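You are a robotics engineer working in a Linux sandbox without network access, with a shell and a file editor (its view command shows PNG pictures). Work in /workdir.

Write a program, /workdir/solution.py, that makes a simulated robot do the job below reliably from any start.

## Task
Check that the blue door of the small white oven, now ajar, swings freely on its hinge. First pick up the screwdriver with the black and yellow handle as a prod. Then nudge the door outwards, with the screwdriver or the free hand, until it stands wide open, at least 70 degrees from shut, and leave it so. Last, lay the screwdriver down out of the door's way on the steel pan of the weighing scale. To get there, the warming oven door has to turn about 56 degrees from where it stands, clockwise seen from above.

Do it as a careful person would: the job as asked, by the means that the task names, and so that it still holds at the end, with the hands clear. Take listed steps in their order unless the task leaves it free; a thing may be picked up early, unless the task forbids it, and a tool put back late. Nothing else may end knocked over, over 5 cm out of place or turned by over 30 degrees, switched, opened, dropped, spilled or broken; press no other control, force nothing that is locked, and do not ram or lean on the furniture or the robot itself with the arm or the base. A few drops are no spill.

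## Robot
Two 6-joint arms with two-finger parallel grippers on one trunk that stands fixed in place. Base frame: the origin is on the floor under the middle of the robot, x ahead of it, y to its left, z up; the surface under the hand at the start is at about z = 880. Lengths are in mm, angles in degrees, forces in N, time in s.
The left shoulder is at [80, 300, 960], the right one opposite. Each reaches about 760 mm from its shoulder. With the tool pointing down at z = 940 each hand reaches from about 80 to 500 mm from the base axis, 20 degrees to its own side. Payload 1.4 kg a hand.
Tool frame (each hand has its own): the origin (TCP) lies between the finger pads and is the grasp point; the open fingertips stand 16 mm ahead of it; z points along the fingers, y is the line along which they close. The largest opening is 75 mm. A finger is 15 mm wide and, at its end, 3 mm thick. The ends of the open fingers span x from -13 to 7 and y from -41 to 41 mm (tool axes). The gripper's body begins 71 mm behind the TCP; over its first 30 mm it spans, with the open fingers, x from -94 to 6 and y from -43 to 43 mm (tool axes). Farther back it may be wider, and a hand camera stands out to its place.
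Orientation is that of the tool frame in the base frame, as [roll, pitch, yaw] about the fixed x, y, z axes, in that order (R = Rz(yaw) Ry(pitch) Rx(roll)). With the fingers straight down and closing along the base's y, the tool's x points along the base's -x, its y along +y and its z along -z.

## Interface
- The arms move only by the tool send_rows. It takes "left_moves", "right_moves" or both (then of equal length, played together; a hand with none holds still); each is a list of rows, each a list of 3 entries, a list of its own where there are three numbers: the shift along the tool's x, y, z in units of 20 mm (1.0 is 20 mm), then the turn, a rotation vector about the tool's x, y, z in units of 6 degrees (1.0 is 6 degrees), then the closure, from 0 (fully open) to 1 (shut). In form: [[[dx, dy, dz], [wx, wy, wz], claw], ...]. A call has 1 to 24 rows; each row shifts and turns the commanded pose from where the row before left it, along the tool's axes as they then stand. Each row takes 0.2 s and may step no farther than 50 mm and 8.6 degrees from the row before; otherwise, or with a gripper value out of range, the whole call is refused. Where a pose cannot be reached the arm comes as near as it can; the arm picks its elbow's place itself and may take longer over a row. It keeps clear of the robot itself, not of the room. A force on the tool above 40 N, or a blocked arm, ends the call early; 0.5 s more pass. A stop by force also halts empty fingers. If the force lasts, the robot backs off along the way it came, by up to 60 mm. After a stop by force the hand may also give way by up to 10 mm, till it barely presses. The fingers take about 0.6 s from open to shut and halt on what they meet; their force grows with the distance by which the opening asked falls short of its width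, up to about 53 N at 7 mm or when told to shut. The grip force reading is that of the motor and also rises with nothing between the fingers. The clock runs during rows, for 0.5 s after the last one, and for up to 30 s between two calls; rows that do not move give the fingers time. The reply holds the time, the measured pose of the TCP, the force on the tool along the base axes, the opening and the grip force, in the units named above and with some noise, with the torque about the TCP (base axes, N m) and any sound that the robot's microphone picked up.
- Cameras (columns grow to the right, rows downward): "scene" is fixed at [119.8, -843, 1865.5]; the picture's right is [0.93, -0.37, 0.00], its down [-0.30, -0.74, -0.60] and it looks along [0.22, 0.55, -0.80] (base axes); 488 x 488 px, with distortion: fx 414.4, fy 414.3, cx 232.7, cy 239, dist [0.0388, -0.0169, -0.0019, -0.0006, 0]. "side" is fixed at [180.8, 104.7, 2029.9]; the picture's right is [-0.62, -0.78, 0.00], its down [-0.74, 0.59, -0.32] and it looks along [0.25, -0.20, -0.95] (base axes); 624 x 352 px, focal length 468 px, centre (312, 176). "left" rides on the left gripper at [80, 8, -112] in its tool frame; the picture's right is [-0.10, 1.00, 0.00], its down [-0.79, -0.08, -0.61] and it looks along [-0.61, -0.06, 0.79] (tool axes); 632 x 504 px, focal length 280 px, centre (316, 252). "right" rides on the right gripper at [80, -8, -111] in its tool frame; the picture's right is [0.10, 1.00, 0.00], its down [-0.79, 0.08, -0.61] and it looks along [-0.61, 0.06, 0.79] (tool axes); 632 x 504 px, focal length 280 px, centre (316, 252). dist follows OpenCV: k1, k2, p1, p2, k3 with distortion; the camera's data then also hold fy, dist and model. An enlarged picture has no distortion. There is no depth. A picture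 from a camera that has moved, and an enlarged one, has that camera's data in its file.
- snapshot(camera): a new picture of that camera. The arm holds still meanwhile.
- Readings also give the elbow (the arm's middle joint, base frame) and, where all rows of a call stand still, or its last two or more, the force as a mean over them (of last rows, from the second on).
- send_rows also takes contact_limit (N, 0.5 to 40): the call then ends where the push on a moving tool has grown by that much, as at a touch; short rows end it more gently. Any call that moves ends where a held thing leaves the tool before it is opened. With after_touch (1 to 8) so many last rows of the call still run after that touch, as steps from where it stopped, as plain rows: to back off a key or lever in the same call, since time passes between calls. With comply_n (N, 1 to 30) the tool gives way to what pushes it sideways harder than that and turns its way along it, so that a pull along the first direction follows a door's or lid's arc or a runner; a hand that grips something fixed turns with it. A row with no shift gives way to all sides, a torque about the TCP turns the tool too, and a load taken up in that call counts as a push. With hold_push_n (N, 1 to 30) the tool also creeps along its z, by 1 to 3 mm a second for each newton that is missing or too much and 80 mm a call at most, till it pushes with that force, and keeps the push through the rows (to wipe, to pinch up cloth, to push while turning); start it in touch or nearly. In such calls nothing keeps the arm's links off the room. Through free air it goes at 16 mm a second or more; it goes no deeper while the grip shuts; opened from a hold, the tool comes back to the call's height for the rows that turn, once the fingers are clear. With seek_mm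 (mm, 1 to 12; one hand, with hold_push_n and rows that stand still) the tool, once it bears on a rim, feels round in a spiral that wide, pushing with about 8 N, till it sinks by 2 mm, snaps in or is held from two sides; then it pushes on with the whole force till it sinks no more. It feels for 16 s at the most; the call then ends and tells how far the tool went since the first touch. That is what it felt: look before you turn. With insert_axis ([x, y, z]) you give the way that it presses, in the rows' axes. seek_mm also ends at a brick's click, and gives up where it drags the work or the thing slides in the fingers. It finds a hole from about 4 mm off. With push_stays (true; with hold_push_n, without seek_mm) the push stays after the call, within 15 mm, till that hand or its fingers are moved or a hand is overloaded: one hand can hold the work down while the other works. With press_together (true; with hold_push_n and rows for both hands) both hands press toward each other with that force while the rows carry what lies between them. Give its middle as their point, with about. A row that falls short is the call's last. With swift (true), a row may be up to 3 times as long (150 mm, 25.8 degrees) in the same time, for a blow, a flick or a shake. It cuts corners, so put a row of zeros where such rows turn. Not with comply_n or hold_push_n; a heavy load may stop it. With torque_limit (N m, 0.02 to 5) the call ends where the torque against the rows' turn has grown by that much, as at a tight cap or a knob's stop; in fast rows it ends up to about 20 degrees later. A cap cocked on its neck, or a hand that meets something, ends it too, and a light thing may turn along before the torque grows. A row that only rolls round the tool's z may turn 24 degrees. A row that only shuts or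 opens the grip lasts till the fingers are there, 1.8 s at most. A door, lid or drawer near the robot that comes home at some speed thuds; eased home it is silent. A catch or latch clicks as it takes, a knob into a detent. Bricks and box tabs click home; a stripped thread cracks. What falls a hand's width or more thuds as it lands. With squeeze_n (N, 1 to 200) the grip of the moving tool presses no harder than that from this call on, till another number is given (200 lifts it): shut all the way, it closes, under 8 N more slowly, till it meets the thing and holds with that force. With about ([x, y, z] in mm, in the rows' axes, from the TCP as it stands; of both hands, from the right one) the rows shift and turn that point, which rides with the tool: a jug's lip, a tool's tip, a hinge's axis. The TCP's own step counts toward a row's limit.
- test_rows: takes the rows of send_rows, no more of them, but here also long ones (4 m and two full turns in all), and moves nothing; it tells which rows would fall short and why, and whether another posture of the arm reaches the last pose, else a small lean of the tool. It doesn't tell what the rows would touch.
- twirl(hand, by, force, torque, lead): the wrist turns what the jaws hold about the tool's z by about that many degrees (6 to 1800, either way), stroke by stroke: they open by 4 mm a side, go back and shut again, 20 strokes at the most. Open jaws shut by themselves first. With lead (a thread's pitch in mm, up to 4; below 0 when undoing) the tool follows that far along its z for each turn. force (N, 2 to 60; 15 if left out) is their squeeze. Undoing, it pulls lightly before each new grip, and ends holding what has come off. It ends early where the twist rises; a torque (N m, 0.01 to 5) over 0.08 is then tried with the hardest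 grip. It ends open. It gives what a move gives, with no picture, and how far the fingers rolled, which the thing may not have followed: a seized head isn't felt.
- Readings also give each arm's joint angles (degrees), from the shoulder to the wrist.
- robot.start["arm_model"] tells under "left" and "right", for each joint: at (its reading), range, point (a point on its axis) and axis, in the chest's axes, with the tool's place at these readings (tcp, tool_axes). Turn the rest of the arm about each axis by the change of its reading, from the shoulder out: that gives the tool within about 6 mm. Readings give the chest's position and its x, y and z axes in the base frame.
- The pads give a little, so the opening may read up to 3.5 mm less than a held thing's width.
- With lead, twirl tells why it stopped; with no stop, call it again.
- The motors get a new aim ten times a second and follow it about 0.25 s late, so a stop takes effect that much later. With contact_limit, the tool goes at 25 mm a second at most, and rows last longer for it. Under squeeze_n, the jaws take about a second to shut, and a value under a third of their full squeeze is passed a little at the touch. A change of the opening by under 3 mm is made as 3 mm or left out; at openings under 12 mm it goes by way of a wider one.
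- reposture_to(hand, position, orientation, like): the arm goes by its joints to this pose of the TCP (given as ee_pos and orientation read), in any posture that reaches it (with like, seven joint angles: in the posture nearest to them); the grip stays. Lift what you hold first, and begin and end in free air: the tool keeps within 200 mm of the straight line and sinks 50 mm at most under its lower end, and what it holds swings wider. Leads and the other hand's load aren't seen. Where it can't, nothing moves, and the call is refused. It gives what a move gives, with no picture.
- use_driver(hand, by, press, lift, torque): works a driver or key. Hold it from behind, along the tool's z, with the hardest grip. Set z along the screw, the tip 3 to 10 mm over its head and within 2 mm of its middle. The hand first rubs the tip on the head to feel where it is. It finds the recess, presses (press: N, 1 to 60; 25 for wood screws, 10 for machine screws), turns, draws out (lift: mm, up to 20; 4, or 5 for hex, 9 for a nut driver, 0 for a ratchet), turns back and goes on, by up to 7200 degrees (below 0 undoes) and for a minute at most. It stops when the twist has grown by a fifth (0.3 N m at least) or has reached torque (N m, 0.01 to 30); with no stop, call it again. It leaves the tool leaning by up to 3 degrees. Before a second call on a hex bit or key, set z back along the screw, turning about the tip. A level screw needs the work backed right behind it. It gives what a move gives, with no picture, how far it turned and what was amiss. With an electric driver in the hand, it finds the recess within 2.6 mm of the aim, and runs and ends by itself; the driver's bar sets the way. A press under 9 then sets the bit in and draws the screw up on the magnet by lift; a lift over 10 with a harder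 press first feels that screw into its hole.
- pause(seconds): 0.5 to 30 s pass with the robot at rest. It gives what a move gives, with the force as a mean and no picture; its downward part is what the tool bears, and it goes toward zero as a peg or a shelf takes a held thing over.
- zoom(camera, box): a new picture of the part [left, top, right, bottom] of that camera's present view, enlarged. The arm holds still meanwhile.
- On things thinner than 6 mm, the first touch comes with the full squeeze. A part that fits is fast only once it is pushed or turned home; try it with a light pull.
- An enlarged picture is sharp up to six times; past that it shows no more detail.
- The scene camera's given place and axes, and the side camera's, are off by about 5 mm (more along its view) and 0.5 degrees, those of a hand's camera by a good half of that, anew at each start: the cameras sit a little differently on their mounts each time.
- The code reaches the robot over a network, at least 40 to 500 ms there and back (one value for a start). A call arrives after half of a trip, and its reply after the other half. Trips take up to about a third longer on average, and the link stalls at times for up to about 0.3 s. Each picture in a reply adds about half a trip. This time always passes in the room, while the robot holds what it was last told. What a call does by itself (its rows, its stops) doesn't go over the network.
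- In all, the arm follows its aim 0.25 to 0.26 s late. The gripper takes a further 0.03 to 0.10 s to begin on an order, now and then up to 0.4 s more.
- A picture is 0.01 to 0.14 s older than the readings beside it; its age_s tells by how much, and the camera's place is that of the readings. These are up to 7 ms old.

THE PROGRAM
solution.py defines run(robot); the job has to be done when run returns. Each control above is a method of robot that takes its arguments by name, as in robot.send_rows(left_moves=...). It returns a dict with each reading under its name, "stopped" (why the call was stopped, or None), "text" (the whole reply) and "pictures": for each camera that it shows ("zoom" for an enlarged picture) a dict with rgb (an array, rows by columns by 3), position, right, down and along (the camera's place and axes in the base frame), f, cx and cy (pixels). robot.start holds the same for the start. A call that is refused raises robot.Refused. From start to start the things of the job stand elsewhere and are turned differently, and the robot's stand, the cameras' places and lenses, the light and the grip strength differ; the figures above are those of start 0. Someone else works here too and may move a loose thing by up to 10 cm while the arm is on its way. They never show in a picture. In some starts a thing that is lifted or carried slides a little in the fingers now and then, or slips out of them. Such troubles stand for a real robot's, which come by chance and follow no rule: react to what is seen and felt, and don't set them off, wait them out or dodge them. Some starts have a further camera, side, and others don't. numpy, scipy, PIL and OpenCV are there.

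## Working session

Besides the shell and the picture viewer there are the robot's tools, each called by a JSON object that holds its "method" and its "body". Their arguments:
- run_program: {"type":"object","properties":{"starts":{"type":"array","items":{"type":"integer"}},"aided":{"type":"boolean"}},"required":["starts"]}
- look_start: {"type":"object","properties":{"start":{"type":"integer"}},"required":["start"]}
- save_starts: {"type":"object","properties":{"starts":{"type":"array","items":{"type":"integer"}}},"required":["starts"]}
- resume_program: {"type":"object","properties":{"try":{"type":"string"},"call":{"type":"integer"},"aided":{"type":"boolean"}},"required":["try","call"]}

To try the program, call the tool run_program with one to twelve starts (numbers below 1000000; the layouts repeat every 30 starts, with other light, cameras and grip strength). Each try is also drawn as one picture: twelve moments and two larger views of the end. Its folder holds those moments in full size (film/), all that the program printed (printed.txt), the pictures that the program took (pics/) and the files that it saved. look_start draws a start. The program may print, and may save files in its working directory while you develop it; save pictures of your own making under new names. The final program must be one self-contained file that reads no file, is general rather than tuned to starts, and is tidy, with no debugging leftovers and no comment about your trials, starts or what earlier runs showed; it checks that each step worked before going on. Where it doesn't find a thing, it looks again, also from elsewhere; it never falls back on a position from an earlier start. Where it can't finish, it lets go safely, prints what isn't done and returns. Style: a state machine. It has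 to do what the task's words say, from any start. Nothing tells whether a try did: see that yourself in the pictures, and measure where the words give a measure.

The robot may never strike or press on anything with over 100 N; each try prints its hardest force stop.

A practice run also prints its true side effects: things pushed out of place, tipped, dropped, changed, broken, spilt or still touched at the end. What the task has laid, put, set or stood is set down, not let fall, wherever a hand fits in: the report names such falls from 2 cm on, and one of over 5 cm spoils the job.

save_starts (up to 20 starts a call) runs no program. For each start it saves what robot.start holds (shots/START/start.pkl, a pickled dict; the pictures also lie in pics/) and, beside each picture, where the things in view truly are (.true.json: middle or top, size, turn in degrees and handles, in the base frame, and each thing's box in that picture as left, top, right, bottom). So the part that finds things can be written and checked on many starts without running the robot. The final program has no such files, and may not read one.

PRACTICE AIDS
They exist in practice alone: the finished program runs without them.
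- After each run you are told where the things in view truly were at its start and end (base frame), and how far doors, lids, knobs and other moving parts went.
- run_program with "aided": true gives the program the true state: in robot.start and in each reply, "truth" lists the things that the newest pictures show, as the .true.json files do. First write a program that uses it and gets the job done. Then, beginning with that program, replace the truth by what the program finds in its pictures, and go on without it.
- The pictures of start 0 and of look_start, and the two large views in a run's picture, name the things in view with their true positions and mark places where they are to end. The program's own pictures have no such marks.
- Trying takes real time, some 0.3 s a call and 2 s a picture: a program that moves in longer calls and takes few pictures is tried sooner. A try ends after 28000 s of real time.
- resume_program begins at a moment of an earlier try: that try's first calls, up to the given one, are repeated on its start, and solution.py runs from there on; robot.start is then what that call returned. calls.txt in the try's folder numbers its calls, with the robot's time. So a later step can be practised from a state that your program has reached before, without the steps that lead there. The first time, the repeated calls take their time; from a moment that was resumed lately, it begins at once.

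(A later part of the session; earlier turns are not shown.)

```bash
cd /workdir/dev; sed -n 1131,1752p ../solution.py | head -c 29000
```

```text
        costs += squares((q - now) * JOINT_WEIGHTS / 100.0)
    able = arm.leeway(q).min(-1) > 4.0
    tools, costs = tools[able], costs[able]
    best, least = None, np.inf
    for batch in np.array_split(np.argsort(costs), len(costs) // 100 + 1):
        if not len(batch) or costs[batch[0]] > least - 0.3:
            break
        low = tools[batch]
        total = (costs[batch] + approach_costs(room, arm, low, low.moved(LIFT * UP), grip)
                 + approach_costs(room, arm, low, backed_off(low, LIFT), Grip(grip.opening + RELEASE, None)))
        if total.min() < least:
            best, least = low[np.argmin(total)], total.min()
    return best, least


def on_pan(scale):
    """Spots where the screwdriver lies well inside the pan; those near its middle cost the least."""
    x, y, yaw = grid(range(-90, 91, 30), range(-90, 91, 30), range(0, 360, 15)).T
    lying = Frame.level(x, y, yaw, PAN_Z + REST_HEIGHT)
    inside = (np.abs(lying.outward([[BUTT, 0, 0], [TIP, 0, 0]])[..., :2]).max(-1) < (112.0, 125.0)).all(-1)
    middle = lying.outward([[30.0, 0, 0]])[:, 0, :2]
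    return Spots(scale @ lying[inside], squares(middle[inside] / 45.0))


def finishing_cost(room, arm, grip, with_prod):
    """What the rest of the job costs with this grip."""
    cost = plan_laying(room, arm, grip, on_pan(room.scale))[1]
    return cost + plan_prod(room, arm, grip)[1] if with_prod and np.isfinite(cost) else cost


def in_the_open(room, arm, with_prod):
    """Spots on the free bench, each with what it costs this arm to take the screwdriver there and finish the job."""
    x, y, yaw = grid(range(360, 601, 40), range(-190, -99, 30), range(0, 360, 15)).T
    lying = Frame.level(x, y, yaw, BENCH_Z + REST_HEIGHT)
    inside = lying.outward([[BUTT, 0, 0], [TIP, 0, 0]])[..., 1].min(-1) > BENCH_FRONT + 30.0
    lying = room.oven @ lying[inside]
    costs = 25.0 + norm(lying.origin - arm.foot) / 50.0
    width = driver_width(0.0)
    grasps, _ = grasp_poses(*grid((0, 180), (-20, 0, 15, 30), [0], [0], [-5]).T, width + 30.0)
    for grasp in grasps:
        tools = lying @ grasp
        taking = approach_costs(room, arm, tools, backed_off(tools, HOVER), Grip(width + 30.0, None))
        costs = np.minimum(costs, 2.0 * taking + finishing_cost(room, arm, Grip(width, grasp.inverse()), with_prod))
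    return Spots(lying, costs + excess(-160.0 - y[inside]) / 30.0)


def choose_pick(room, arm, driver, tried, with_prod):
    """The grasp on the handle that is best for all that is left to do, and what all that costs."""
    best, least = None, np.inf
    for pick in list_picks(room, arm, driver, tried, HANDLE_PLACES, [0]):
        if pick.cost + 1.0 > least:
            break
        cost = pick.cost + finishing_cost(room, arm, pick.grip, with_prod)
        if cost < least:
            best, least = pick, cost
    return best, least


def choose_relay(rooms, driver, tried, spots):
    """The best grasp, by either hand and anywhere on the screwdriver, to lay it at one of the spots, and the cost."""
    picks = [pick for arm, room in rooms.items()
             for pick in list_picks(room, arm, driver, tried, HANDLE_PLACES + OTHER_PLACES, (0, -12, 12, -24, 24))]
    best, least = None, np.inf
    for pick in sorted(picks, key=lambda pick: pick.cost):
        if pick.cost + spots.costs.min() > least:
            break
        cost = pick.cost + plan_laying(rooms[pick.arm], pick.arm, pick.grip, spots)[1]
        if cost < least:
            best, least = pick, cost
    return best, least


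def raised_postures(bearings):
    """Postures with the hand high and close in, its camera looking out and down."""
    return np.array([[angle, 0.0, 85.0, 80.0, 90.0, 0.0] for angle in bearings])


def standby_posture(room, arm, now, eye):
    """A raised posture that keeps the arm off the bench, off the door's sweep and out of the camera's way."""
    postures = raised_postures(np.arange(-90.0, 91.0, 10.0))
    costs = squares(room.faults(arm, postures, EMPTY)) + squares((postures - now)[:, :1] / 120.0)
    if room.oven is None:
        return postures[np.argmin(costs + squares((postures[:, :1] - 60.0 * arm.side) / 20.0))]
    centres, radii = join(arm.parts(arm.links(postures), FULL_OPENING))
    costs += squares(excess(radii + 60.0 - work_space(room.oven).distance(centres)) / 200.0)
    for point in room.oven.outward(grid(range(50, 951, 100), (-220, -120, -20), [PAN_Z])):
        costs += 0.3 * (Rod(eye, point, 10.0).distance(centres) < radii).any(-1)
    return postures[np.argmin(costs)]


def work_space(oven):
    """Where the door swings and the working hand goes."""
    return Box(oven, (-100, 950), (-380, 430), (0, 2000))


# --------------------------------------------------------------------------- driving the robot

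ROWS_PER_CALL = 22
BRISK, STEADY, GENTLE = 38.0, 26.0, 10.0  # mm a row
TOUCH_N, SETTLE_N, DOOR_PUSH_N = 2.0, 6.0, 20.0


class Setback(Exception):
    """A step has not gone as planned."""


class Rig:
    """The robot's controls and its latest readings."""

    def __init__(self, robot):
        self.robot, self.reading = robot, robot.start
        self.arms = [Arm(name, robot.start) for name in ("right", "left")]
        self.fixed_cameras = [name for name in ("scene", "side") if name in robot.start["pictures"]]
        self.corrections = {}
        self.closure = {arm: 0.0 for arm in self.arms}

    def other(self, arm):
        return self.arms[1 - self.arms.index(arm)]

    def joints(self, arm):
        return arm.joints_in(self.reading)

    def tool(self, arm):
        return arm.tool_in(self.reading)

    def opening(self, arm):
        return float(self.reading[arm.name + "_grip_width"])

    def view(self, camera, box=None):
        """A new picture, or an enlarged part of one, with the places marked where the robot is in the way."""
        if box is None:
            picture = self.robot.snapshot(camera=camera)["pictures"][camera]
        else:
            picture = self.robot.zoom(camera=camera, box=[int(side) for side in box])["pictures"]["zoom"]
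        view = View(picture, self.corrections.get(camera, BASE))
        view.cover(MAST[:, :3], MAST[:, 3])
        for arm in self.arms:
            parts = arm.parts(arm.links(arm.solve(self.tool(arm))), self.opening(arm))
            if camera == arm.name:
                centres, radii = join({name: parts[name] for name in ("hand", "fingers")})
                view.cover(centres, radii + 1.5)
            else:
                parts["column"] = arm.foot + np.outer((-80, -40, 0, 50), UP), np.full(4, 46.0)
                centres, radii = join(parts)
                view.cover(centres, radii + 6.0)
        return view

    def rows(self, arm, tools):
        steps = tools[:-1].inverse() @ tools[1:]
        return [[(shift / 20.0).tolist(), (rotation / 6.0).tolist(), self.closure[arm]]
                for shift, rotation in zip(steps.origin, spin_of(steps.axes))]

    def send(self, arm, rows, **options):
        """Plays the rows; returns why they were stopped, or None."""
        self.reading = self.robot.send_rows(**{arm.name + "_moves": rows}, **options)
        return self.reading["stopped"]

    def can_follow(self, arm, path):
        tools = arm.tool(resample(path, np.linspace(0, len(path) - 1, 25)))
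        return "would fall short" not in self.robot.test_rows(**{arm.name + "_moves": self.rows(arm, tools)})["text"]

    def follow(self, arm, path, pace, **options):
        """Moves through the postures of a path, easing in and out; returns why it was stopped, or None.

        Each call's rows are reckoned from the measured pose, which takes out the joints' sag.
        """
        while True:
            path = subdivide(np.vstack([self.joints(arm), path]), 8)
            tools = arm.tool(path)
            steps = tools[:-1].inverse() @ tools[1:]
            lengths = np.maximum(norm(steps.origin), 5.0 * norm(spin_of(steps.axes)))
            effort = np.r_[0.0, np.cumsum(lengths / pace + 1e-9)]
            calls = np.ceil(1.2 * effort[-1] / ROWS_PER_CALL)
            time = np.linspace(0.0, 1.0, int(np.ceil(1.2 * effort[-1] / calls)) + 1)
            places = np.interp(effort[-1] / calls * (time - 0.03 * np.sin(2 * np.pi * time)), effort, range(len(path)))
            tools = arm.tool(resample(path, places))
            tools.origin[0], tools.axes[0] = self.tool(arm).origin, self.tool(arm).axes
            stopped = self.send(arm, self.rows(arm, tools), **options)
            if stopped:
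                return stopped
            miss = tools[-1].inverse() @ self.tool(arm)
            if norm(miss.origin) > 45.0 or norm(spin_of(miss.axes)) > 10.0:
                return "the hand did not arrive"
            if calls == 1:
                return None
            path = path[int(places[-1]) + 1:][::-8][::-1]

    def straight(self, arm, goal, pace):
        """Moves the tool to a pose on a straight line, in two goes if friction holds it back; returns any trouble."""
        share = np.linspace(0.0, 1.0, 6)[1:, None]
        for _ in range(2):
            now = self.tool(arm)
            turns = spin(share * spin_of(goal.axes @ now.axes.T))
            path = arm.solve(Frame(now.origin + share * (goal.origin - now.origin), turns @ now.axes))
            trouble = self.follow(arm, np.clip(path, arm.low, arm.high), pace)
            if trouble or norm(self.tool(arm).origin - goal.origin) < 4.0:
                break
        return trouble

    def stay(self, arm, count, **options):
        return self.send(arm, [[[0.0, 0.0, 0.0], [0.0, 0.0, 0.0], self.closure[arm]]] * count, **options)

    def touch(self, arm, way, force):
        """Lets the tool creep along this way, for some 60 mm at most, until it bears on something."""
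        return self.stay(arm, 18, hold_push_n=force, insert_axis=(way @ self.tool(arm).axes).tolist())

    def set_opening(self, arm, opening):
        self.closure[arm] = float(np.clip(1.0 - opening / FULL_OPENING, 0.0, 1.0))
        self.stay(arm, 2)


# --------------------------------------------------------------------------------------- the job

DOOR_ENOUGH = DOOR_REQUIRED + 7.0
MOST_STATES, MOST_SETBACKS, MOST_PUSHES, MOST_REGRIPS = 200, 15, 6, 2


def check(trouble):
    if trouble:
        raise Setback(trouble)


class Job:
    """The state machine: each state is a method that does one step, checks it and returns the next state."""

    def __init__(self, robot):
        self.rig = Rig(robot)
        self.troubles = (Setback, robot.Refused)
        self.eye = np.asarray(robot.start["pictures"]["scene"]["position"], float)
        self.oven = self.scale = self.driver = None
        self.angle = DOOR_AJAR
        self.arm = self.rig.arms[0]
        self.pick = self.grip = self.stroke = None
        self.relaying = self.laid = False
        self.tried = []
        self.searches = self.setbacks = self.snags = self.relays = self.pushes = self.regrips = 0

    def run(self):
        state, steps = self.survey, 0
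        while state:
            steps += 1
            state = self.enter(state if steps < MOST_STATES or state == self.report else self.give_up)

    def enter(self, state):
        """Does one state's step and returns the next state."""
        print("State:", state.__name__)
        try:
            return state()
        except self.troubles as trouble:
            print("Setback:", trouble)
            self.setbacks += 1
            return self.recover if self.setbacks <= MOST_SETBACKS else self.give_up

    # ---- what is known

    def room(self, arm, round_driver=False):
        other = self.rig.other(arm)
        rods = other.rods(other.links(self.rig.joints(other)))
        if round_driver and self.driver and not self.grip:
            rods.append(Rod(*self.driver.outward([[-35, 0, 0], [TIP - 15, 0, 0]]), 15.0))
        return Room(self.oven, self.angle, self.scale, rods)

    def blocks(self):
        return list(oven_boxes(self.oven, self.angle).values())

    def supports(self):
        """What the screwdriver may lie on."""
        bench = Box(self.oven, (-20, 950), (BENCH_FRONT, 200), (0, BENCH_Z))
        return [bench, *scale_boxes(self.scale).values()] if self.scale else [bench]

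    def at_rest(self, driver):
        """This pose of the screwdriver, with the height and the dip that its supports give it."""
        x, y, _, yaw, _ = driver_pose(driver)
        height, dip = resting(self.supports(), x, y, yaw)
        return driver_frame(x, y, height, yaw, dip)

    def pick_fits(self, driver):
        """Whether the chosen grasp still leaves room for the hand if the screwdriver lies in this pose."""
        tool = self.at_rest(driver) @ self.pick.grip.load.inverse()
        q, touching = approach(self.arm, tool, backed_off(tool, HOVER))
        gaps = self.room(self.arm).gaps(self.arm, q, Grip(self.pick.opening, None), touching)
        return gaps.min() > -4.0

    def finisher(self):
        """The arm that is nearer to the scale does the job."""
        place = self.scale.origin if self.scale else self.oven.outward([[600, 0, 0]])[0] if self.oven else self.eye
        return min(self.rig.arms, key=lambda arm: norm(arm.foot[:2] - place[:2]))

    def free_spots(self):
        """Where the screwdriver may be laid on the bench, to be taken up again by the finishing arm."""
        return in_the_open(Room(self.oven, self.angle, self.scale, []), self.finisher(), self.door_needs_push())

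    def holding(self):
        return self.grip is not None and self.rig.opening(self.arm) > 0.5 * self.grip.opening

    def door_is_open(self):
        return self.pushes > 0 and self.angle >= (DOOR_ENOUGH if self.pushes < 3 else DOOR_REQUIRED + 2.0)

    def door_needs_push(self):
        return not self.door_is_open() and self.pushes < MOST_PUSHES

    def lies_on_pan(self):
        if not (self.laid and self.driver and self.scale):
            return False
        ends = self.scale.inward(self.driver.outward([[BUTT, 0, 0], [TIP, 0, 0]]))
        return np.abs(ends[:, :2]).max() < 142.0 and self.driver.origin[2] > PAN_Z + 5.0

    # ---- looking

    def look_at_room(self, cameras):
        """Brings the oven, the door's angle and the scale up to date; returns the pictures."""
        views = [self.rig.view(camera) for camera in cameras]
        fixed = cameras == self.rig.fixed_cameras
        if self.oven is None:
            found = find_oven(views)
            if found is None:
                return views
            self.oven, self.angle, corrections = found
            for camera, view, correction in zip(cameras, views, corrections if fixed else ()):
                self.rig.corrections[camera] = correction
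                view.frame = correction @ view.frame
        elif fixed:
            angle = find_door_angle(views, self.oven)
            self.angle = self.angle if angle is None else angle
        if fixed or self.scale is None:
            scale = find_scale(views, self.oven, self.angle)
            self.scale = scale or self.scale
        return views

    def look_for_driver(self, views):
        """The screwdriver as the fixed cameras show it, in enlarged pictures if need be."""
        def best(pictures):
            found = [find_driver(view, self.supports(), self.blocks(), (2.0, 1.5)) for view in pictures]
            return max(filter(None, found), key=lambda item: item[1], default=(None,))[0]

        def enlarged():
            for camera, view in zip(self.rig.fixed_cameras, views):
                for x in (300, 700):
                    corners = view.pixels(self.oven.outward(grid((x - 300, x + 300), (-290, 170), [BENCH_Z])))
                    low, high = np.clip([corners.min(0), corners.max(0)], 0, view.size)
                    if (high - low).min() > 30:
                        yield self.rig.view(camera, [*low, *high])

        return best(views) or best(enlarged())

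    def look_from_hand(self):
        found = find_driver(self.rig.view(self.arm.name), self.supports(), self.blocks(), (10.0, 4.0), self.driver)
        return found and found[0]

    def check_load(self):
        """Makes sure that the screwdriver is still in the hand; returns whether it is seen to sit well there."""
        check(not self.holding() and "the screwdriver has left the hand")
        looks = (find_load(self.rig.view(self.arm.name), self.rig.tool(self.arm), self.grip.load) for _ in range(2))
        load = next(filter(None, looks), None)
        self.grip = Grip(self.rig.opening(self.arm), load or self.grip.load)
        return load is not None and bite_of(load) > 2.0

    def needs_regrip(self):
        """Checks the load; to serve as a prod it has to sit well."""
        return not self.check_load() and self.door_needs_push() and self.regrips < MOST_REGRIPS

    # ---- moving

    def travel(self, arm, goal):
        """Takes an arm through free air to a posture. If it cannot, the next plan keeps farther from its limits."""
        grip = self.grip if self.grip and arm is self.arm else Grip(self.rig.opening(arm), None)
        for path in plan_transit(self.room(arm, round_driver=True), arm, self.rig.joints(arm), goal, grip):
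            if self.rig.can_follow(arm, path):
                arm.reserve = 0.0
                return check(self.rig.follow(arm, path[1:], STEADY if grip.load else BRISK))
        arm.reserve = (arm.reserve + 4.0) % 16.0
        raise Setback(f"there is no free way for the {arm.name} arm")

    def stand_by(self, arm):
        now = self.rig.joints(arm)
        posture = standby_posture(self.room(arm), arm, now, self.eye)
        if np.abs(posture - now).max() > 8.0:
            self.travel(arm, posture)

    def carry_over(self, spots):
        """Carries the screwdriver to just above the best of these spots, and returns the pose it is to lie in."""
        tool, _ = plan_laying(self.room(self.arm), self.arm, self.grip, spots, self.rig.joints(self.arm))
        if tool is None:
            return None
        self.travel(self.arm, self.arm.solve(tool.moved(LIFT * UP)))
        return tool @ self.grip.load

    def set_down(self, lying):
        """Lowers the screwdriver till it has settled on what is under it, and lets go."""
        arm, rig = self.arm, self.rig
        self.check_load()
        tool = lying @ self.grip.load.inverse()
        check(rig.straight(arm, tool.moved(25.0 * UP), GENTLE))
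        check(rig.touch(arm, -UP, SETTLE_N))
        check(not self.holding() and "the screwdriver has left the hand")
        check(rig.tool(arm).origin[2] < tool.origin[2] - 32.0 and "there is nothing under the screwdriver")
        self.driver = lying
        self.let_go(rig.opening(arm) + RELEASE)

    def let_go(self, opening):
        self.grip = None
        self.rig.set_opening(self.arm, opening)
        check(self.rig.straight(self.arm, backed_off(self.rig.tool(self.arm), LIFT), STEADY))

    # ---- the states

    def survey(self):
        """Finds everything in the fixed cameras' pictures."""
        views = self.look_at_room(self.rig.fixed_cameras)
        self.driver = self.oven and self.look_for_driver(views)
        return self.assess if self.driver and self.scale else self.search

    def search(self):
        """Takes the arms out of the cameras' way; after that, looks over the bench with a hand's camera."""
        self.searches += 1
        self.arm = self.finisher()
        if self.searches <= 2:
            self.stand_by(self.arm if self.searches == 1 else self.rig.other(self.arm))
            return self.survey
        if self.searches > 7:
            return self.give_up
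        if self.oven:
            towards = bearing(self.oven.outward([[170.0 * (self.searches - 2), -120.0, 0.0]])[0] - self.arm.foot)
        else:
            towards = 30.0 * (self.searches - 5)
        self.travel(self.arm, raised_postures([towards])[0])
        self.look_at_room([self.arm.name])
        self.driver = self.oven and (self.look_from_hand() or self.driver)
        return self.assess if self.driver and self.scale else self.survey

    def assess(self):
        self.searches = 0
        if self.lies_on_pan() and not self.door_needs_push():
            return self.report
        other = self.rig.other(self.finisher())
        centres, radii = join(other.parts(other.links(self.rig.joints(other)), FULL_OPENING))
        if (work_space(self.oven).distance(centres) < radii + 30.0).any():
            self.stand_by(other)
        return self.choose

    def choose(self):
        """Chooses the grasp that serves the rest of the job best, or else any grasp to shift the screwdriver with."""
        self.driver = self.at_rest(self.driver)
        arm = self.finisher()
        self.pick, cost = choose_pick(self.room(arm), arm, self.driver, self.tried, self.door_needs_push())
        self.relaying = False
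        if cost > EASY_JOB:
            rooms = {each: self.room(each) for each in self.rig.arms}
            pick, relay_cost = choose_relay(rooms, self.driver, self.tried, self.free_spots())
            if relay_cost + 4.0 * (self.relays + 1) < cost:
                self.pick, self.relaying = pick, True
        check(self.pick is None and "the screwdriver cannot be reached")
        return self.reach

    def reach(self):
        self.arm = self.pick.arm
        if self.arm is not self.finisher():
            self.stand_by(self.finisher())
        self.rig.set_opening(self.arm, self.pick.opening)
        self.travel(self.arm, self.arm.solve(self.pick.hover))
        return self.aim

    def aim(self):
        """Brings the fingers over the screwdriver by the hand's own camera; chooses anew if it has been moved."""
        handle = [[BUTT, 0, 0], [COLLAR_END, 0, 0]]
        for look, tolerance in enumerate((35.0, 15.0, 15.0)):
            seen = self.look_from_hand()
            shift = norm(seen.outward(handle) - self.driver.outward(handle)).max() if seen else np.inf
            moved = shift > tolerance or not self.pick_fits(seen)
            if moved and look > 0:
                check(self.rig.straight(self.arm, self.pick.hover, STEADY))
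            check(not seen and "the screwdriver is not under the hand")
            self.driver = seen
            if moved:
                return self.choose
            tool = self.driver @ self.pick.grip.load.inverse()
            if self.arm.leeway(self.arm.solve(tool)).min() < 1.0:
                tool = Frame(tool.origin, self.pick.hover.axes)
            if look > 0 and norm(np.cross(tool.origin - self.rig.tool(self.arm).origin, retreat(tool))) < 4.0:
                break
            check(self.rig.straight(self.arm, backed_off(tool, HOVER / 2), GENTLE))
        return self.grasp

    def grasp(self):
        """Lets the fingertips down beside the screwdriver until they touch, and shuts them."""
        arm, rig = self.arm, self.rig
        width, load = self.pick.grip
        tool = self.driver @ load.inverse()
        self.laid = False
        trouble = rig.touch(arm, -retreat(tool), TOUCH_N)
        short = dot(rig.tool(arm).origin - tool.origin, retreat(tool))
        leaning = abs(driver_pose(self.driver)[-1]) > 8.0
        if leaning and short < -12.0:
            trouble = rig.straight(arm, tool, GENTLE)
        if not trouble and short < 18.0:
            rig.set_opening(arm, 0.0)
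        if not 0.7 * width - 2.0 < rig.opening(arm) < width + 9.0:
            self.let_go(self.pick.opening)
            raise Setback("the fingers have missed the screwdriver")
        self.grip, self.snags = Grip(rig.opening(arm), load), 0
        return self.lift

    def lift(self):
        """Lifts the screwdriver, first drawing it out if its blade lies under the door."""
        arm, rig = self.arm, self.rig
        shift = plan_draw(self.room(arm), arm, self.at_rest(self.driver), self.grip)
        if shift is not None:
            check(rig.straight(arm, rig.tool(arm).moved(shift), GENTLE))
        check(rig.straight(arm, backed_off(rig.tool(arm), LIFT), GENTLE))
        return self.check_grip

    def check_grip(self):
        if self.needs_regrip():
            return self.regrip
        return self.relay if self.relaying else self.line_up if self.door_needs_push() else self.lay

    def regrip(self):
        """Lays a screwdriver that has slid to the fingertips down again close by, to take it afresh."""
        self.regrips += 1
        near = norm((self.rig.tool(self.arm) @ self.grip.load).origin - self.driver.origin) < 2.0 * LIFT
        lying = near and self.carry_over(Spots(self.at_rest(self.driver)[None], np.zeros(1)))
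        if not lying:
            return self.relay
        self.set_down(lying)
        return self.withdraw

    def relay(self):
        """Lays the screwdriver on the free bench, where it can be taken better."""
        lying = self.carry_over(self.free_spots())
        check(not lying and "there is no place to lay the screwdriver")
        self.set_down(lying)
        self.relays += 1
        return self.withdraw

    def line_up(self):
        """Brings the blade before the door's inner face."""
        self.stroke, _ = plan_prod(self.room(self.arm), self.arm, self.grip, guesses=16)
        if self.stroke is None:
            self.tried.append(self.pick.grip.load)
            return self.relay
        self.travel(self.arm, self.stroke[0])
        planned = self.grip.load.outward([[TIP, 0, 0]])
        if self.needs_regrip():
            return self.regrip
        return self.push if norm(self.grip.load.outward([[TIP, 0, 0]]) - planned) < 30.0 else self.line_up

    def push(self):
        """Pushes the door round, never harder than a free door needs, and draws the blade back."""
        arm, rig = self.arm, self.rig
        room = self.room(arm)
        rig.follow(arm, self.stroke[1:], GENTLE, contact_limit=DOOR_PUSH_N)
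        self.pushes += 1
        reached = float(tip_at_door(room, arm, rig.joints(arm), self.grip)[0])
        self.angle = max(self.angle, reached)
        behind = self.stroke[tip_at_door(room, arm, self.stroke, self.grip)[0] < reached - 4.0]
        check(len(behind) and rig.follow(arm, behind[::-1][:2], STEADY))
        return self.check_door

    def check_door(self):
        self.look_at_room(self.rig.fixed_cameras)
        return self.check_grip

    def lay(self):
        """Lays the screwdriver on the pan, after a last look at where the scale stands."""
        scale = self.scale
        lying = self.carry_over(on_pan(scale))
        if not lying:
            return self.relay
        self.look_at_room(self.rig.fixed_cameras)
        if norm(self.scale.inward(lying.origin) - scale.inward(lying.origin)) > 20.0:
            return self.lay
        self.set_down(lying)
        self.laid = True
        return self.withdraw

    def withdraw(self):
        self.stand_by(self.arm)
        return self.survey

    def recover(self):
        """After a setback: goes on with the screwdriver if it is still held, else begins again with a look.

        A grip that keeps leading to setbacks is exchanged for another.
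        """
        if self.holding():
            self.snags += 1
            return self.check_door if self.snags % 3 else self.relay
        if self.grip:
            self.grip = self.driver = None
            self.rig.set_opening(self.arm, self.pick.opening)
        elif self.pick:
            self.tried.append(self.pick.grip.load)
        return self.withdraw

    def give_up(self):
        """Puts down what is held and takes the arm away."""
        for state in (self.relay, self.put_back):
            if self.holding():
                self.enter(state)
        if not self.holding():
            self.grip = None
            self.enter(self.withdraw)
        return self.report

    def put_back(self):
        """Lays the screwdriver down where it was taken from."""
        tool = self.driver @ self.grip.load.inverse()
        self.travel(self.arm, self.arm.solve(tool.moved(LIFT * UP)))
        self.set_down(self.driver)
        return self.withdraw

    def report(self):
        door = f"the door stands {self.angle:.0f} degrees from shut" if self.oven else "the oven was not found"
        print("Done:" if self.door_is_open() else "Not done:", door)
        if self.lies_on_pan():
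            print("Done: the screwdriver lies on the pan")
        else:
            print("Not done: the screwdriver is", "still in the hand" if self.holding() else "not seen on the pan")


def run(robot):
    Job(robot).run()
```

{"method": "run_program", "body": {"starts": [1062,1063,1064,1065,1066,1067,1068,1069,1070,1071]}}

```text
start 1062: the program ran to its end; ended at 100 s after 44 calls; force stops 0; side effects: none; picture: runs/041_start1062/film.png
truly, at the start (base frame, mm): flat screwdriver middle [450.0, -306.0, 895.0], turned -114.0 degrees; warming oven door middle [753.0, -141.0, 1037.0], turned to 30.0 degrees (shut 0.0, open 100.0); parts scale pan top [307.0, -595.0, 930.0], turned 134.0 degrees; scale tare key middle [103.0, -542.0, 914.0], slid to -0.0 (shut 0.0, open 2.0); parts scale middle [283.0, -570.0, 905.0], turned 134.0 degrees; left checking bench drawer middle [594.0, -351.0, 757.0], slid to 0.0 (shut 0.0, open 465.0); warming oven dial middle [623.0, -361.0, 985.0], turned to 0.0 degrees (shut 0.0, open 135.0); skirted relay middle [71.0, -679.0, 903.0], turned 135.0 degrees
truly, at the end (base frame, mm): flat screwdriver middle [316.0, -570.0, 945.0], turned 99.0 degrees; warming oven door middle [790.0, 15.0, 1037.0], turned to 86.3 degrees (shut 0.0, open 100.0); parts scale pan top [307.0, -595.0, 930.0], turned 134.0 degrees
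truly, parts that move: warming oven door turns from 0 (shut) to 100 (open) degrees: 30 at the start, 30 to 86.3 on the way, 86.3 at the end; scale tare key slides from 0 (shut) to 2 (open) mm: -0 at the start, -0 to -0 on the way, -0 at the end; left checking bench drawer slides from 0 (shut) to 465 (open) mm: 0 at the start, 0 to 0 on the way, 0 at the end; warming oven dial turns from 0 (shut) to 135 (open) degrees: 0 at the start, 0 to 0 on the way, 0 at the end; middle checking bench drawer slides from 0 (shut) to 465 (open) mm: 0 at the start, 0 to 0 on the way, 0 at the end
State: survey
State: assess
State: choose
State: reach
State: aim
State: grasp
State: lift
State: check_grip
State: line_up
State: line_up
State: push
State: check_door
State: check_grip
State: lay
State: withdraw
State: survey
State: assess
State: report
Done: the door stands 86 degrees from shut
Done: the screwdriver lies on the pan

start 1063: the program ran to its end; ended at 92 s after 40 calls; force stops 0; side effects: none; picture: runs/041_start1063/film.png
truly, at the start (base frame, mm): flat screwdriver middle [520.0, -420.0, 895.0], turned -139.0 degrees; warming oven door middle [789.0, -176.0, 1037.0], turned to 30.0 degrees (shut 0.0, open 100.0); parts scale pan top [328.0, -611.0, 930.0], turned 135.0 degrees; scale power key middle [158.0, -526.0, 914.0], slid to -0.0 (shut 0.0, open 2.0); scale tare key middle [123.0, -561.0, 914.0], slid to -0.0 (shut 0.0, open 2.0); parts scale middle [303.0, -586.0, 905.0], turned 135.0 degrees; skirted relay middle [106.0, -714.0, 903.0], turned 135.0 degrees; skirted relay middle [57.0, -764.0, 903.0], turned 135.0 degrees; relay test key middle [124.0, -831.0, 930.0], slid to -0.0 (shut 0.0, open 2.0); skirted relay middle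 [7.0, -813.0, 903.0], turned 135.0 degrees; relay tester middle [166.0, -873.0, 911.0], turned 135.0 degrees; middle checking bench drawer middle [154.0, -861.0, 757.0], slid to 0.0 (shut 0.0, open 465.0); red reject bin middle [508.0, -820.0, 942.0], turned 135.0 degrees
truly, at the end (base frame, mm): flat screwdriver middle [314.0, -609.0, 945.0], turned 179.0 degrees; warming oven door middle [827.0, -19.0, 1037.0], turned to 86.7 degrees (shut 0.0, open 100.0); parts scale pan top [328.0, -611.0, 930.0], turned 135.0 degrees
truly, parts that move: warming oven door turns from 0 (shut) to 100 (open) degrees: 30 at the start, 30 to 86.7 on the way, 86.7 at the end; scale power key slides from 0 (shut) to 2 (open) mm: -0 at the start, -0 to -0 on the way, -0 at the end; scale tare key slides from 0 (shut) to 2 (open) mm: -0 at the start, -0 to -0 on the way, -0 at the end; relay test key slides from 0 (shut) to 2 (open) mm: -0 at the start, -0 to -0 on the way, -0 at the end; middle checking bench drawer slides from 0 (shut) to 465 (open) mm: 0 at the start, 0 to 0 on the way, 0 at the end; warming oven dial turns from 0 (shut) to 135 (open) degrees: 0 at the start, 0 to 0 on the way, 0 at the end; left checking bench drawer slides from 0 (shut) to 465 (open) mm: 0 at the start, 0 to 0 on the way, 0 at the end
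State: survey
State: assess
State: choose
State: reach
State: aim
State: grasp
State: lift
State: check_grip
State: line_up
State: push
State: check_door
State: check_grip
State: lay
State: withdraw
State: survey
State: assess
State: report
Done: the door stands 87 degrees from shut
Done: the screwdriver lies on the pan

start 1064: the program ran to its end; ended at 103 s after 46 calls; force stops 0; side effects: none; picture: runs/041_start1064/film.png
truly, at the start (base frame, mm): flat screwdriver middle [517.0, -234.0, 895.0], turned -37.0 degrees; warming oven door middle [789.0, -106.0, 1037.0], turned to 30.0 degrees (shut 0.0, open 100.0); parts scale pan top [385.0, -598.0, 930.0], turned 135.0 degrees; scale power key middle [216.0, -513.0, 914.0], slid to -0.0 (shut 0.0, open 2.0); scale tare key middle [180.0, -548.0, 914.0], slid to -0.0 (shut 0.0, open 2.0); parts scale middle [361.0, -573.0, 905.0], turned 135.0 degrees; left checking bench drawer middle [629.0, -315.0, 757.0], slid to 0.0 (shut 0.0, open 465.0); warming oven dial middle [658.0, -326.0, 985.0], turned to 0.0 degrees (shut 0.0, open 135.0); skirted relay middle [106.0, -643.0, 903.0], turned 135.0 degrees
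truly, at the end (base frame, mm): flat screwdriver middle [402.0, -603.0, 945.0], turned 4.0 degrees; warming oven door middle [822.0, 46.0, 1037.0], turned to 84.3 degrees (shut 0.0, open 100.0); parts scale pan top [385.0, -598.0, 930.0], turned 135.0 degrees
truly, parts that move: warming oven door turns from 0 (shut) to 100 (open) degrees: 30 at the start, 30 to 84.3 on the way, 84.3 at the end; scale power key slides from 0 (shut) to 2 (open) mm: -0 at the start, -0 to -0 on the way, -0 at the end; scale tare key slides from 0 (shut) to 2 (open) mm: -0 at the start, -0 to -0 on the way, -0 at the end; left checking bench drawer slides from 0 (shut) to 465 (open) mm: 0 at the start, 0 to 0 on the way, 0 at the end; warming oven dial turns from 0 (shut) to 135 (open) degrees: 0 at the start, 0 to 0 on the way, 0 at the end; relay test key slides from 0 (shut) to 2 (open) mm: -0 at the start, -0 to -0 on the way, -0 at the end; middle checking bench drawer slides from 0 (shut) to 465 (open) mm: 0 at the start, 0 to 0 on the way, 0 at the end
State: survey
State: assess
State: choose
State: reach
State: aim
State: choose
State: reach
State: aim
State: grasp
State: lift
State: check_grip
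State: line_up
State: push
State: check_door
State: check_grip
State: lay
State: withdraw
State: survey
State: assess
State: report
Done: the door stands 84 degrees from shut
Done: the screwdriver lies on the pan

start 1065: the program ran to its end; ended at 136 s after 80 calls; force stops 0; side effects: none; picture: runs/041_start1065/film.png
truly, at the start (base frame, mm): flat screwdriver middle [487.0, -392.0, 895.0], turned -7.0 degrees; warming oven door middle [683.0, -212.0, 1037.0], turned to 30.0 degrees (shut 0.0, open 100.0); parts scale pan top [223.0, -647.0, 930.0], turned 135.0 degrees; parts scale middle [198.0, -622.0, 905.0], turned 135.0 degrees; scale power key middle [53.0, -562.0, 914.0], slid to -0.0 (shut 0.0, open 2.0); scale tare key middle [18.0, -598.0, 914.0], slid to -0.0 (shut 0.0, open 2.0); skirted relay middle [0.0, -750.0, 903.0], turned 135.0 degrees; skirted relay middle [-49.0, -799.0, 903.0], turned 135.0 degrees; warming oven dial middle [552.0, -432.0, 985.0], turned to 0.0 degrees (shut 0.0, open 135.0); relay tester middle [60.0, -909.0, 911.0], turned 135.0 degrees; red reject bin middle [403.0, -856.0, 942.0], turned 135.0 degrees; left checking bench drawer middle [523.0, -421.0, 757.0], slid to 0.0 (shut 0.0, open 465.0)
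truly, at the end (base frame, mm): flat screwdriver middle [221.0, -653.0, 942.0], turned -94.0 degrees; warming oven door middle [722.0, -53.0, 1037.0], turned to 87.4 degrees (shut 0.0, open 100.0); parts scale pan top [223.0, -647.0, 930.0], turned 135.0 degrees
truly, parts that move: warming oven door turns from 0 (shut) to 100 (open) degrees: 30 at the start, 30 to 87.4 on the way, 87.4 at the end; scale power key slides from 0 (shut) to 2 (open) mm: -0 at the start, -0 to -0 on the way, -0 at the end; scale tare key slides from 0 (shut) to 2 (open) mm: -0 at the start, -0 to -0 on the way, -0 at the end; warming oven dial turns from 0 (shut) to 135 (open) degrees: 0 at the start, 0 to 0 on the way, 0 at the end; left checking bench drawer slides from 0 (shut) to 465 (open) mm: 0 at the start, 0 to 0 on the way, 0 at the end; relay test key slides from 0 (shut) to 2 (open) mm: -0 at the start, -0 to -0 on the way, -0 at the end
State: survey
State: assess
State: choose
State: reach
State: aim
State: choose
State: reach
State: aim
State: grasp
State: lift
State: check_grip
State: line_up
Setback: stopped in row 9 (right hand): the held thing left the tool; the commanded pose is now the measured one
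State: recover
State: withdraw
State: survey
State: assess
State: choose
State: reach
State: aim
State: grasp
State: lift
Setback: stopped in row 3 (right hand): the held thing left the tool; the commanded pose is now the measured one
State: recover
State: withdraw
State: survey
State: assess
State: choose
State: reach
State: aim
State: grasp
State: lift
State: check_grip
State: line_up
State: push
State: check_door
State: check_grip
State: lay
State: withdraw
State: survey
State: assess
State: report
Done: the door stands 87 degrees from shut
Done: the screwdriver lies on the pan

start 1066: the program ran to its end; ended at 169 s after 83 calls; force stops 0; side effects: none; picture: runs/041_start1066/film.png
truly, at the start (base frame, mm): flat screwdriver middle [541.0, -426.0, 895.0], turned -131.0 degrees; warming oven door middle [753.0, -141.0, 1037.0], turned to 30.0 degrees (shut 0.0, open 100.0); parts scale pan top [406.0, -689.0, 930.0], turned 135.0 degrees; scale power key middle [236.0, -604.0, 914.0], slid to -0.0 (shut 0.0, open 2.0); scale tare key middle [201.0, -639.0, 914.0], slid to -0.0 (shut 0.0, open 2.0); skirted relay middle [71.0, -679.0, 903.0], turned 135.0 degrees; parts scale middle [381.0, -664.0, 905.0], turned 135.0 degrees; skirted relay middle [21.0, -728.0, 903.0], turned 135.0 degrees; relay tester middle [131.0, -838.0, 911.0], turned 135.0 degrees; skirted relay middle [-28.0, -778.0, 903.0], turned 135.0 degrees
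truly, at the end (base frame, mm): flat screwdriver middle [399.0, -658.0, 945.0], turned 74.0 degrees; warming oven door middle [789.0, 14.0, 1037.0], turned to 85.7 degrees (shut 0.0, open 100.0); parts scale pan top [406.0, -689.0, 930.0], turned 135.0 degrees
truly, parts that move: warming oven door turns from 0 (shut) to 100 (open) degrees: 30 at the start, 30 to 85.7 on the way, 85.7 at the end; scale power key slides from 0 (shut) to 2 (open) mm: -0 at the start, -0 to -0 on the way, -0 at the end; scale tare key slides from 0 (shut) to 2 (open) mm: -0 at the start, -0 to -0 on the way, -0 at the end; warming oven dial turns from 0 (shut) to 135 (open) degrees: 0 at the start, 0 to 0 on the way, 0 at the end; left checking bench drawer slides from 0 (shut) to 465 (open) mm: 0 at the start, 0 to 0 on the way, 0 at the end; relay test key slides from 0 (shut) to 2 (open) mm: -0 at the start, -0 to -0 on the way, -0 at the end
State: survey
State: assess
State: choose
State: reach
State: aim
Setback: the screwdriver is not under the hand
State: recover
State: withdraw
State: survey
State: assess
State: choose
State: reach
State: aim
State: grasp
State: lift
State: check_grip
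State: relay
State: withdraw
State: survey
State: assess
State: choose
State: reach
State: aim
State: grasp
State: lift
State: check_grip
State: line_up
State: push
State: check_door
State: check_grip
State: lay
State: withdraw
State: survey
State: assess
State: report
Done: the door stands 86 degrees from shut
Done: the screwdriver lies on the pan

start 1067: the program ran to its end; ended at 128 s after 66 calls; force stops 0; side effects: none; picture: runs/041_start1067/film.png
truly, at the start (base frame, mm): flat screwdriver middle [467.0, -326.0, 895.0], turned 117.0 degrees; warming oven door middle [718.0, -176.0, 1037.0], turned to 30.0 degrees (shut 0.0, open 100.0); parts scale pan top [367.0, -672.0, 930.0], turned 135.0 degrees; scale power key middle [197.0, -588.0, 914.0], slid to -0.0 (shut 0.0, open 2.0); scale tare key middle [162.0, -623.0, 914.0], slid to -0.0 (shut 0.0, open 2.0); parts scale middle [342.0, -648.0, 905.0], turned 135.0 degrees; skirted relay middle [35.0, -714.0, 903.0], turned 135.0 degrees; skirted relay middle [-14.0, -764.0, 903.0], turned 135.0 degrees; relay tester middle [95.0, -873.0, 911.0], turned 135.0 degrees; skirted relay middle [-64.0, -813.0, 903.0], turned 135.0 degrees; warming oven dial middle [587.0, -396.0, 985.0], turned to 0.0 degrees (shut 0.0, open 135.0); left checking bench drawer middle [558.0, -386.0, 757.0], slid to 0.0 (shut 0.0, open 465.0)
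truly, at the end (base frame, mm): flat screwdriver middle [358.0, -656.0, 945.0], turned 61.0 degrees; warming oven door middle [760.0, -15.0, 1037.0], turned to 88.8 degrees (shut 0.0, open 100.0); parts scale pan top [367.0, -672.0, 930.0], turned 135.0 degrees
truly, parts that move: warming oven door turns from 0 (shut) to 100 (open) degrees: 30 at the start, 30 to 88.8 on the way, 88.8 at the end; scale power key slides from 0 (shut) to 2 (open) mm: -0 at the start, -0 to -0 on the way, -0 at the end; scale tare key slides from 0 (shut) to 2 (open) mm: -0 at the start, -0 to -0 on the way, -0 at the end; warming oven dial turns from 0 (shut) to 135 (open) degrees: 0 at the start, 0 to 0 on the way, 0 at the end; left checking bench drawer slides from 0 (shut) to 465 (open) mm: 0 at the start, 0 to 0 on the way, 0 at the end
State: survey
State: assess
State: choose
State: reach
State: aim
State: grasp
State: lift
State: check_grip
State: relay
State: withdraw
State: survey
State: assess
State: choose
State: reach
State: aim
State: grasp
State: lift
State: check_grip
State: line_up
State: push
State: check_door
State: check_grip
State: lay
State: withdraw
State: survey
State: assess
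State: report
Done: the door stands 89 degrees from shut
Done: the screwdriver lies on the pan

start 1068: the program ran to its end; ended at 133 s after 70 calls; force stops 0; side effects: none; picture: runs/041_start1068/film.png
truly, at the start (base frame, mm): flat screwdriver middle [486.0, -378.0, 895.0], turned 60.0 degrees; warming oven door middle [789.0, -176.0, 1037.0], turned to 30.0 degrees (shut 0.0, open 100.0); parts scale pan top [328.0, -611.0, 930.0], turned 135.0 degrees; scale power key middle [158.0, -526.0, 914.0], slid to -0.0 (shut 0.0, open 2.0); scale tare key middle [123.0, -561.0, 914.0], slid to -0.0 (shut 0.0, open 2.0); parts scale middle [303.0, -586.0, 905.0], turned 135.0 degrees; skirted relay middle [106.0, -714.0, 903.0], turned 135.0 degrees; skirted relay middle [57.0, -764.0, 903.0], turned 135.0 degrees; relay test key middle [124.0, -831.0, 930.0], slid to -0.0 (shut 0.0, open 2.0); skirted relay middle [7.0, -813.0, 903.0], turned 135.0 degrees; relay tester middle [166.0, -873.0, 911.0], turned 135.0 degrees; middle checking bench drawer middle [154.0, -861.0, 757.0], slid to 0.0 (shut 0.0, open 465.0); red reject bin middle [508.0, -820.0, 942.0], turned 135.0 degrees
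truly, at the end (base frame, mm): flat screwdriver middle [329.0, -583.0, 945.0], turned 104.0 degrees; warming oven door middle [823.0, -23.0, 1037.0], turned to 85.2 degrees (shut 0.0, open 100.0); parts scale pan top [328.0, -611.0, 930.0], turned 135.0 degrees
truly, parts that move: warming oven door turns from 0 (shut) to 100 (open) degrees: 30 at the start, 30 to 85.2 on the way, 85.2 at the end; scale power key slides from 0 (shut) to 2 (open) mm: -0 at the start, -0 to -0 on the way, -0 at the end; scale tare key slides from 0 (shut) to 2 (open) mm: -0 at the start, -0 to -0 on the way, -0 at the end; relay test key slides from 0 (shut) to 2 (open) mm: -0 at the start, -0 to -0 on the way, -0 at the end; middle checking bench drawer slides from 0 (shut) to 465 (open) mm: 0 at the start, 0 to 0 on the way, 0 at the end; warming oven dial turns from 0 (shut) to 135 (open) degrees: 0 at the start, 0 to 0 on the way, 0 at the end; left checking bench drawer slides from 0 (shut) to 465 (open) mm: 0 at the start, 0 to 0 on the way, 0 at the end
State: survey
State: assess
State: choose
State: reach
State: aim
State: grasp
State: lift
State: check_grip
State: line_up
State: regrip
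State: relay
State: withdraw
State: survey
State: assess
State: choose
State: reach
State: aim
State: grasp
State: lift
State: check_grip
State: line_up
State: push
State: check_door
State: check_grip
State: lay
State: withdraw
State: survey
State: assess
State: report
Done: the door stands 85 degrees from shut
Done: the screwdriver lies on the pan

start 1069: the program ran to its end; ended at 79 s after 41 calls; force stops 0; side effects: none; picture: runs/041_start1069/film.png
truly, at the start (base frame, mm): flat screwdriver middle [408.0, -438.0, 895.0], turned -154.0 degrees; warming oven door middle [683.0, -212.0, 1037.0], turned to 30.0 degrees (shut 0.0, open 100.0); parts scale pan top [226.0, -651.0, 930.0], turned 135.0 degrees; scale power key middle [57.0, -566.0, 914.0], slid to -0.0 (shut 0.0, open 2.0); parts scale middle [202.0, -626.0, 905.0], turned 135.0 degrees; scale tare key middle [21.0, -601.0, 914.0], slid to -0.0 (shut 0.0, open 2.0); skirted relay middle [0.0, -750.0, 903.0], turned 135.0 degrees; skirted relay middle [-49.0, -799.0, 903.0], turned 135.0 degrees; warming oven dial middle [552.0, -432.0, 985.0], turned to 0.0 degrees (shut 0.0, open 135.0); relay tester middle [60.0, -909.0, 911.0], turned 135.0 degrees; red reject bin middle [407.0, -859.0, 942.0], turned 135.0 degrees; left checking bench drawer middle [523.0, -421.0, 757.0], slid to 0.0 (shut 0.0, open 465.0); skirted relay middle [-99.0, -849.0, 903.0], turned 135.0 degrees
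truly, at the end (base frame, mm): flat screwdriver middle [251.0, -589.0, 945.0], turned 105.0 degrees; warming oven door middle [728.0, -47.0, 1037.0], turned to 90.4 degrees (shut 0.0, open 100.0); parts scale pan top [226.0, -651.0, 930.0], turned 135.0 degrees
truly, parts that move: warming oven door turns from 0 (shut) to 100 (open) degrees: 30 at the start, 30 to 90.4 on the way, 90.4 at the end; scale power key slides from 0 (shut) to 2 (open) mm: -0 at the start, -0 to -0 on the way, -0 at the end; scale tare key slides from 0 (shut) to 2 (open) mm: -0 at the start, -0 to -0 on the way, -0 at the end; warming oven dial turns from 0 (shut) to 135 (open) degrees: 0 at the start, 0 to 0 on the way, 0 at the end; left checking bench drawer slides from 0 (shut) to 465 (open) mm: 0 at the start, 0 to 0 on the way, 0 at the end
State: survey
State: assess
State: choose
State: reach
State: aim
State: grasp
State: lift
State: check_grip
State: line_up
State: push
State: check_door
State: check_grip
State: lay
State: withdraw
State: survey
State: assess
State: report
Done: the door stands 91 degrees from shut
Done: the screwdriver lies on the pan

start 1070: the program ran to its end; ended at 83 s after 43 calls; force stops 0; side effects: none; picture: runs/041_start1070/film.png
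truly, at the start (base frame, mm): flat screwdriver middle [519.0, -308.0, 895.0], turned -17.0 degrees; warming oven door middle [753.0, -141.0, 1037.0], turned to 30.0 degrees (shut 0.0, open 100.0); parts scale pan top [307.0, -595.0, 930.0], turned 134.0 degrees; scale power key middle [139.0, -507.0, 914.0], slid to -0.0 (shut 0.0, open 2.0); parts scale middle [283.0, -570.0, 905.0], turned 134.0 degrees; left checking bench drawer middle [594.0, -351.0, 757.0], slid to 0.0 (shut 0.0, open 465.0); warming oven dial middle [623.0, -361.0, 985.0], turned to 0.0 degrees (shut 0.0, open 135.0); skirted relay middle [71.0, -679.0, 903.0], turned 135.0 degrees
truly, at the end (base frame, mm): flat screwdriver middle [347.0, -594.0, 945.0], turned -16.0 degrees; warming oven door middle [788.0, 13.0, 1037.0], turned to 85.2 degrees (shut 0.0, open 100.0); parts scale pan top [307.0, -595.0, 930.0], turned 134.0 degrees
truly, parts that move: warming oven door turns from 0 (shut) to 100 (open) degrees: 30 at the start, 30 to 85.2 on the way, 85.2 at the end; scale power key slides from 0 (shut) to 2 (open) mm: -0 at the start, -0 to -0 on the way, -0 at the end; left checking bench drawer slides from 0 (shut) to 465 (open) mm: 0 at the start, 0 to 0 on the way, 0 at the end; warming oven dial turns from 0 (shut) to 135 (open) degrees: 0 at the start, 0 to 0 on the way, 0 at the end; middle checking bench drawer slides from 0 (shut) to 465 (open) mm: 0 at the start, 0 to 0 on the way, 0 at the end
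State: survey
State: assess
State: choose
State: reach
State: aim
State: grasp
State: lift
State: check_grip
State: line_up
State: push
State: check_door
State: check_grip
State: lay
State: withdraw
State: survey
State: assess
State: report
Done: the door stands 85 degrees from shut
Done: the screwdriver lies on the pan

start 1071: the program ran to its end; ended at 163 s after 85 calls; force stops 0; side effects: none; picture: runs/041_start1071/film.png
truly, at the start (base frame, mm): flat screwdriver middle [595.0, -251.0, 895.0], turned -168.0 degrees; warming oven door middle [789.0, -106.0, 1037.0], turned to 30.0 degrees (shut 0.0, open 100.0); parts scale pan top [373.0, -585.0, 930.0], turned 135.0 degrees; scale power key middle [204.0, -501.0, 914.0], slid to -0.0 (shut 0.0, open 2.0); scale tare key middle [168.0, -536.0, 914.0], slid to -0.0 (shut 0.0, open 2.0); parts scale middle [349.0, -561.0, 905.0], turned 135.0 degrees; left checking bench drawer middle [629.0, -315.0, 757.0], slid to 0.0 (shut 0.0, open 465.0); warming oven dial middle [658.0, -326.0, 985.0], turned to 0.0 degrees (shut 0.0, open 135.0); skirted relay middle [106.0, -643.0, 903.0], turned 135.0 degrees
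truly, at the end (base frame, mm): flat screwdriver middle [382.0, -535.0, 945.0], turned 106.0 degrees; warming oven door middle [828.0, 53.0, 1037.0], turned to 87.4 degrees (shut 0.0, open 100.0); parts scale pan top [373.0, -585.0, 930.0], turned 135.0 degrees; scale power key middle [204.0, -501.0, 914.0], slid to -0.0 (shut 0.0, open 2.0)
truly, parts that move: warming oven door turns from 0 (shut) to 100 (open) degrees: 30 at the start, 30 to 87.4 on the way, 87.4 at the end; scale power key slides from 0 (shut) to 2 (open) mm: -0 at the start, -0 to -0 on the way, -0 at the end; scale tare key slides from 0 (shut) to 2 (open) mm: -0 at the start, -0 to -0 on the way, -0 at the end; left checking bench drawer slides from 0 (shut) to 465 (open) mm: 0 at the start, 0 to 0 on the way, 0 at the end; warming oven dial turns from 0 (shut) to 135 (open) degrees: 0 at the start, 0 to 0 on the way, 0 at the end; middle checking bench drawer slides from 0 (shut) to 465 (open) mm: 0 at the start, 0 to 0 on the way, 0 at the end
State: survey
State: assess
State: choose
State: reach
State: aim
State: grasp
State: lift
State: check_grip
State: regrip
State: relay
Setback: stopped in row 1 (right hand): the held thing left the tool; the commanded pose is now the measured one
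State: recover
State: withdraw
State: survey
State: assess
State: choose
State: reach
State: aim
State: grasp
State: lift
State: check_grip
State: relay
State: withdraw
State: survey
State: assess
State: choose
State: reach
State: aim
State: grasp
State: lift
State: check_grip
State: line_up
State: push
State: check_door
State: check_grip
State: lay
State: withdraw
State: survey
State: assess
State: report
Done: the door stands 88 degrees from shut
Done: the screwdriver lies on the pan
```

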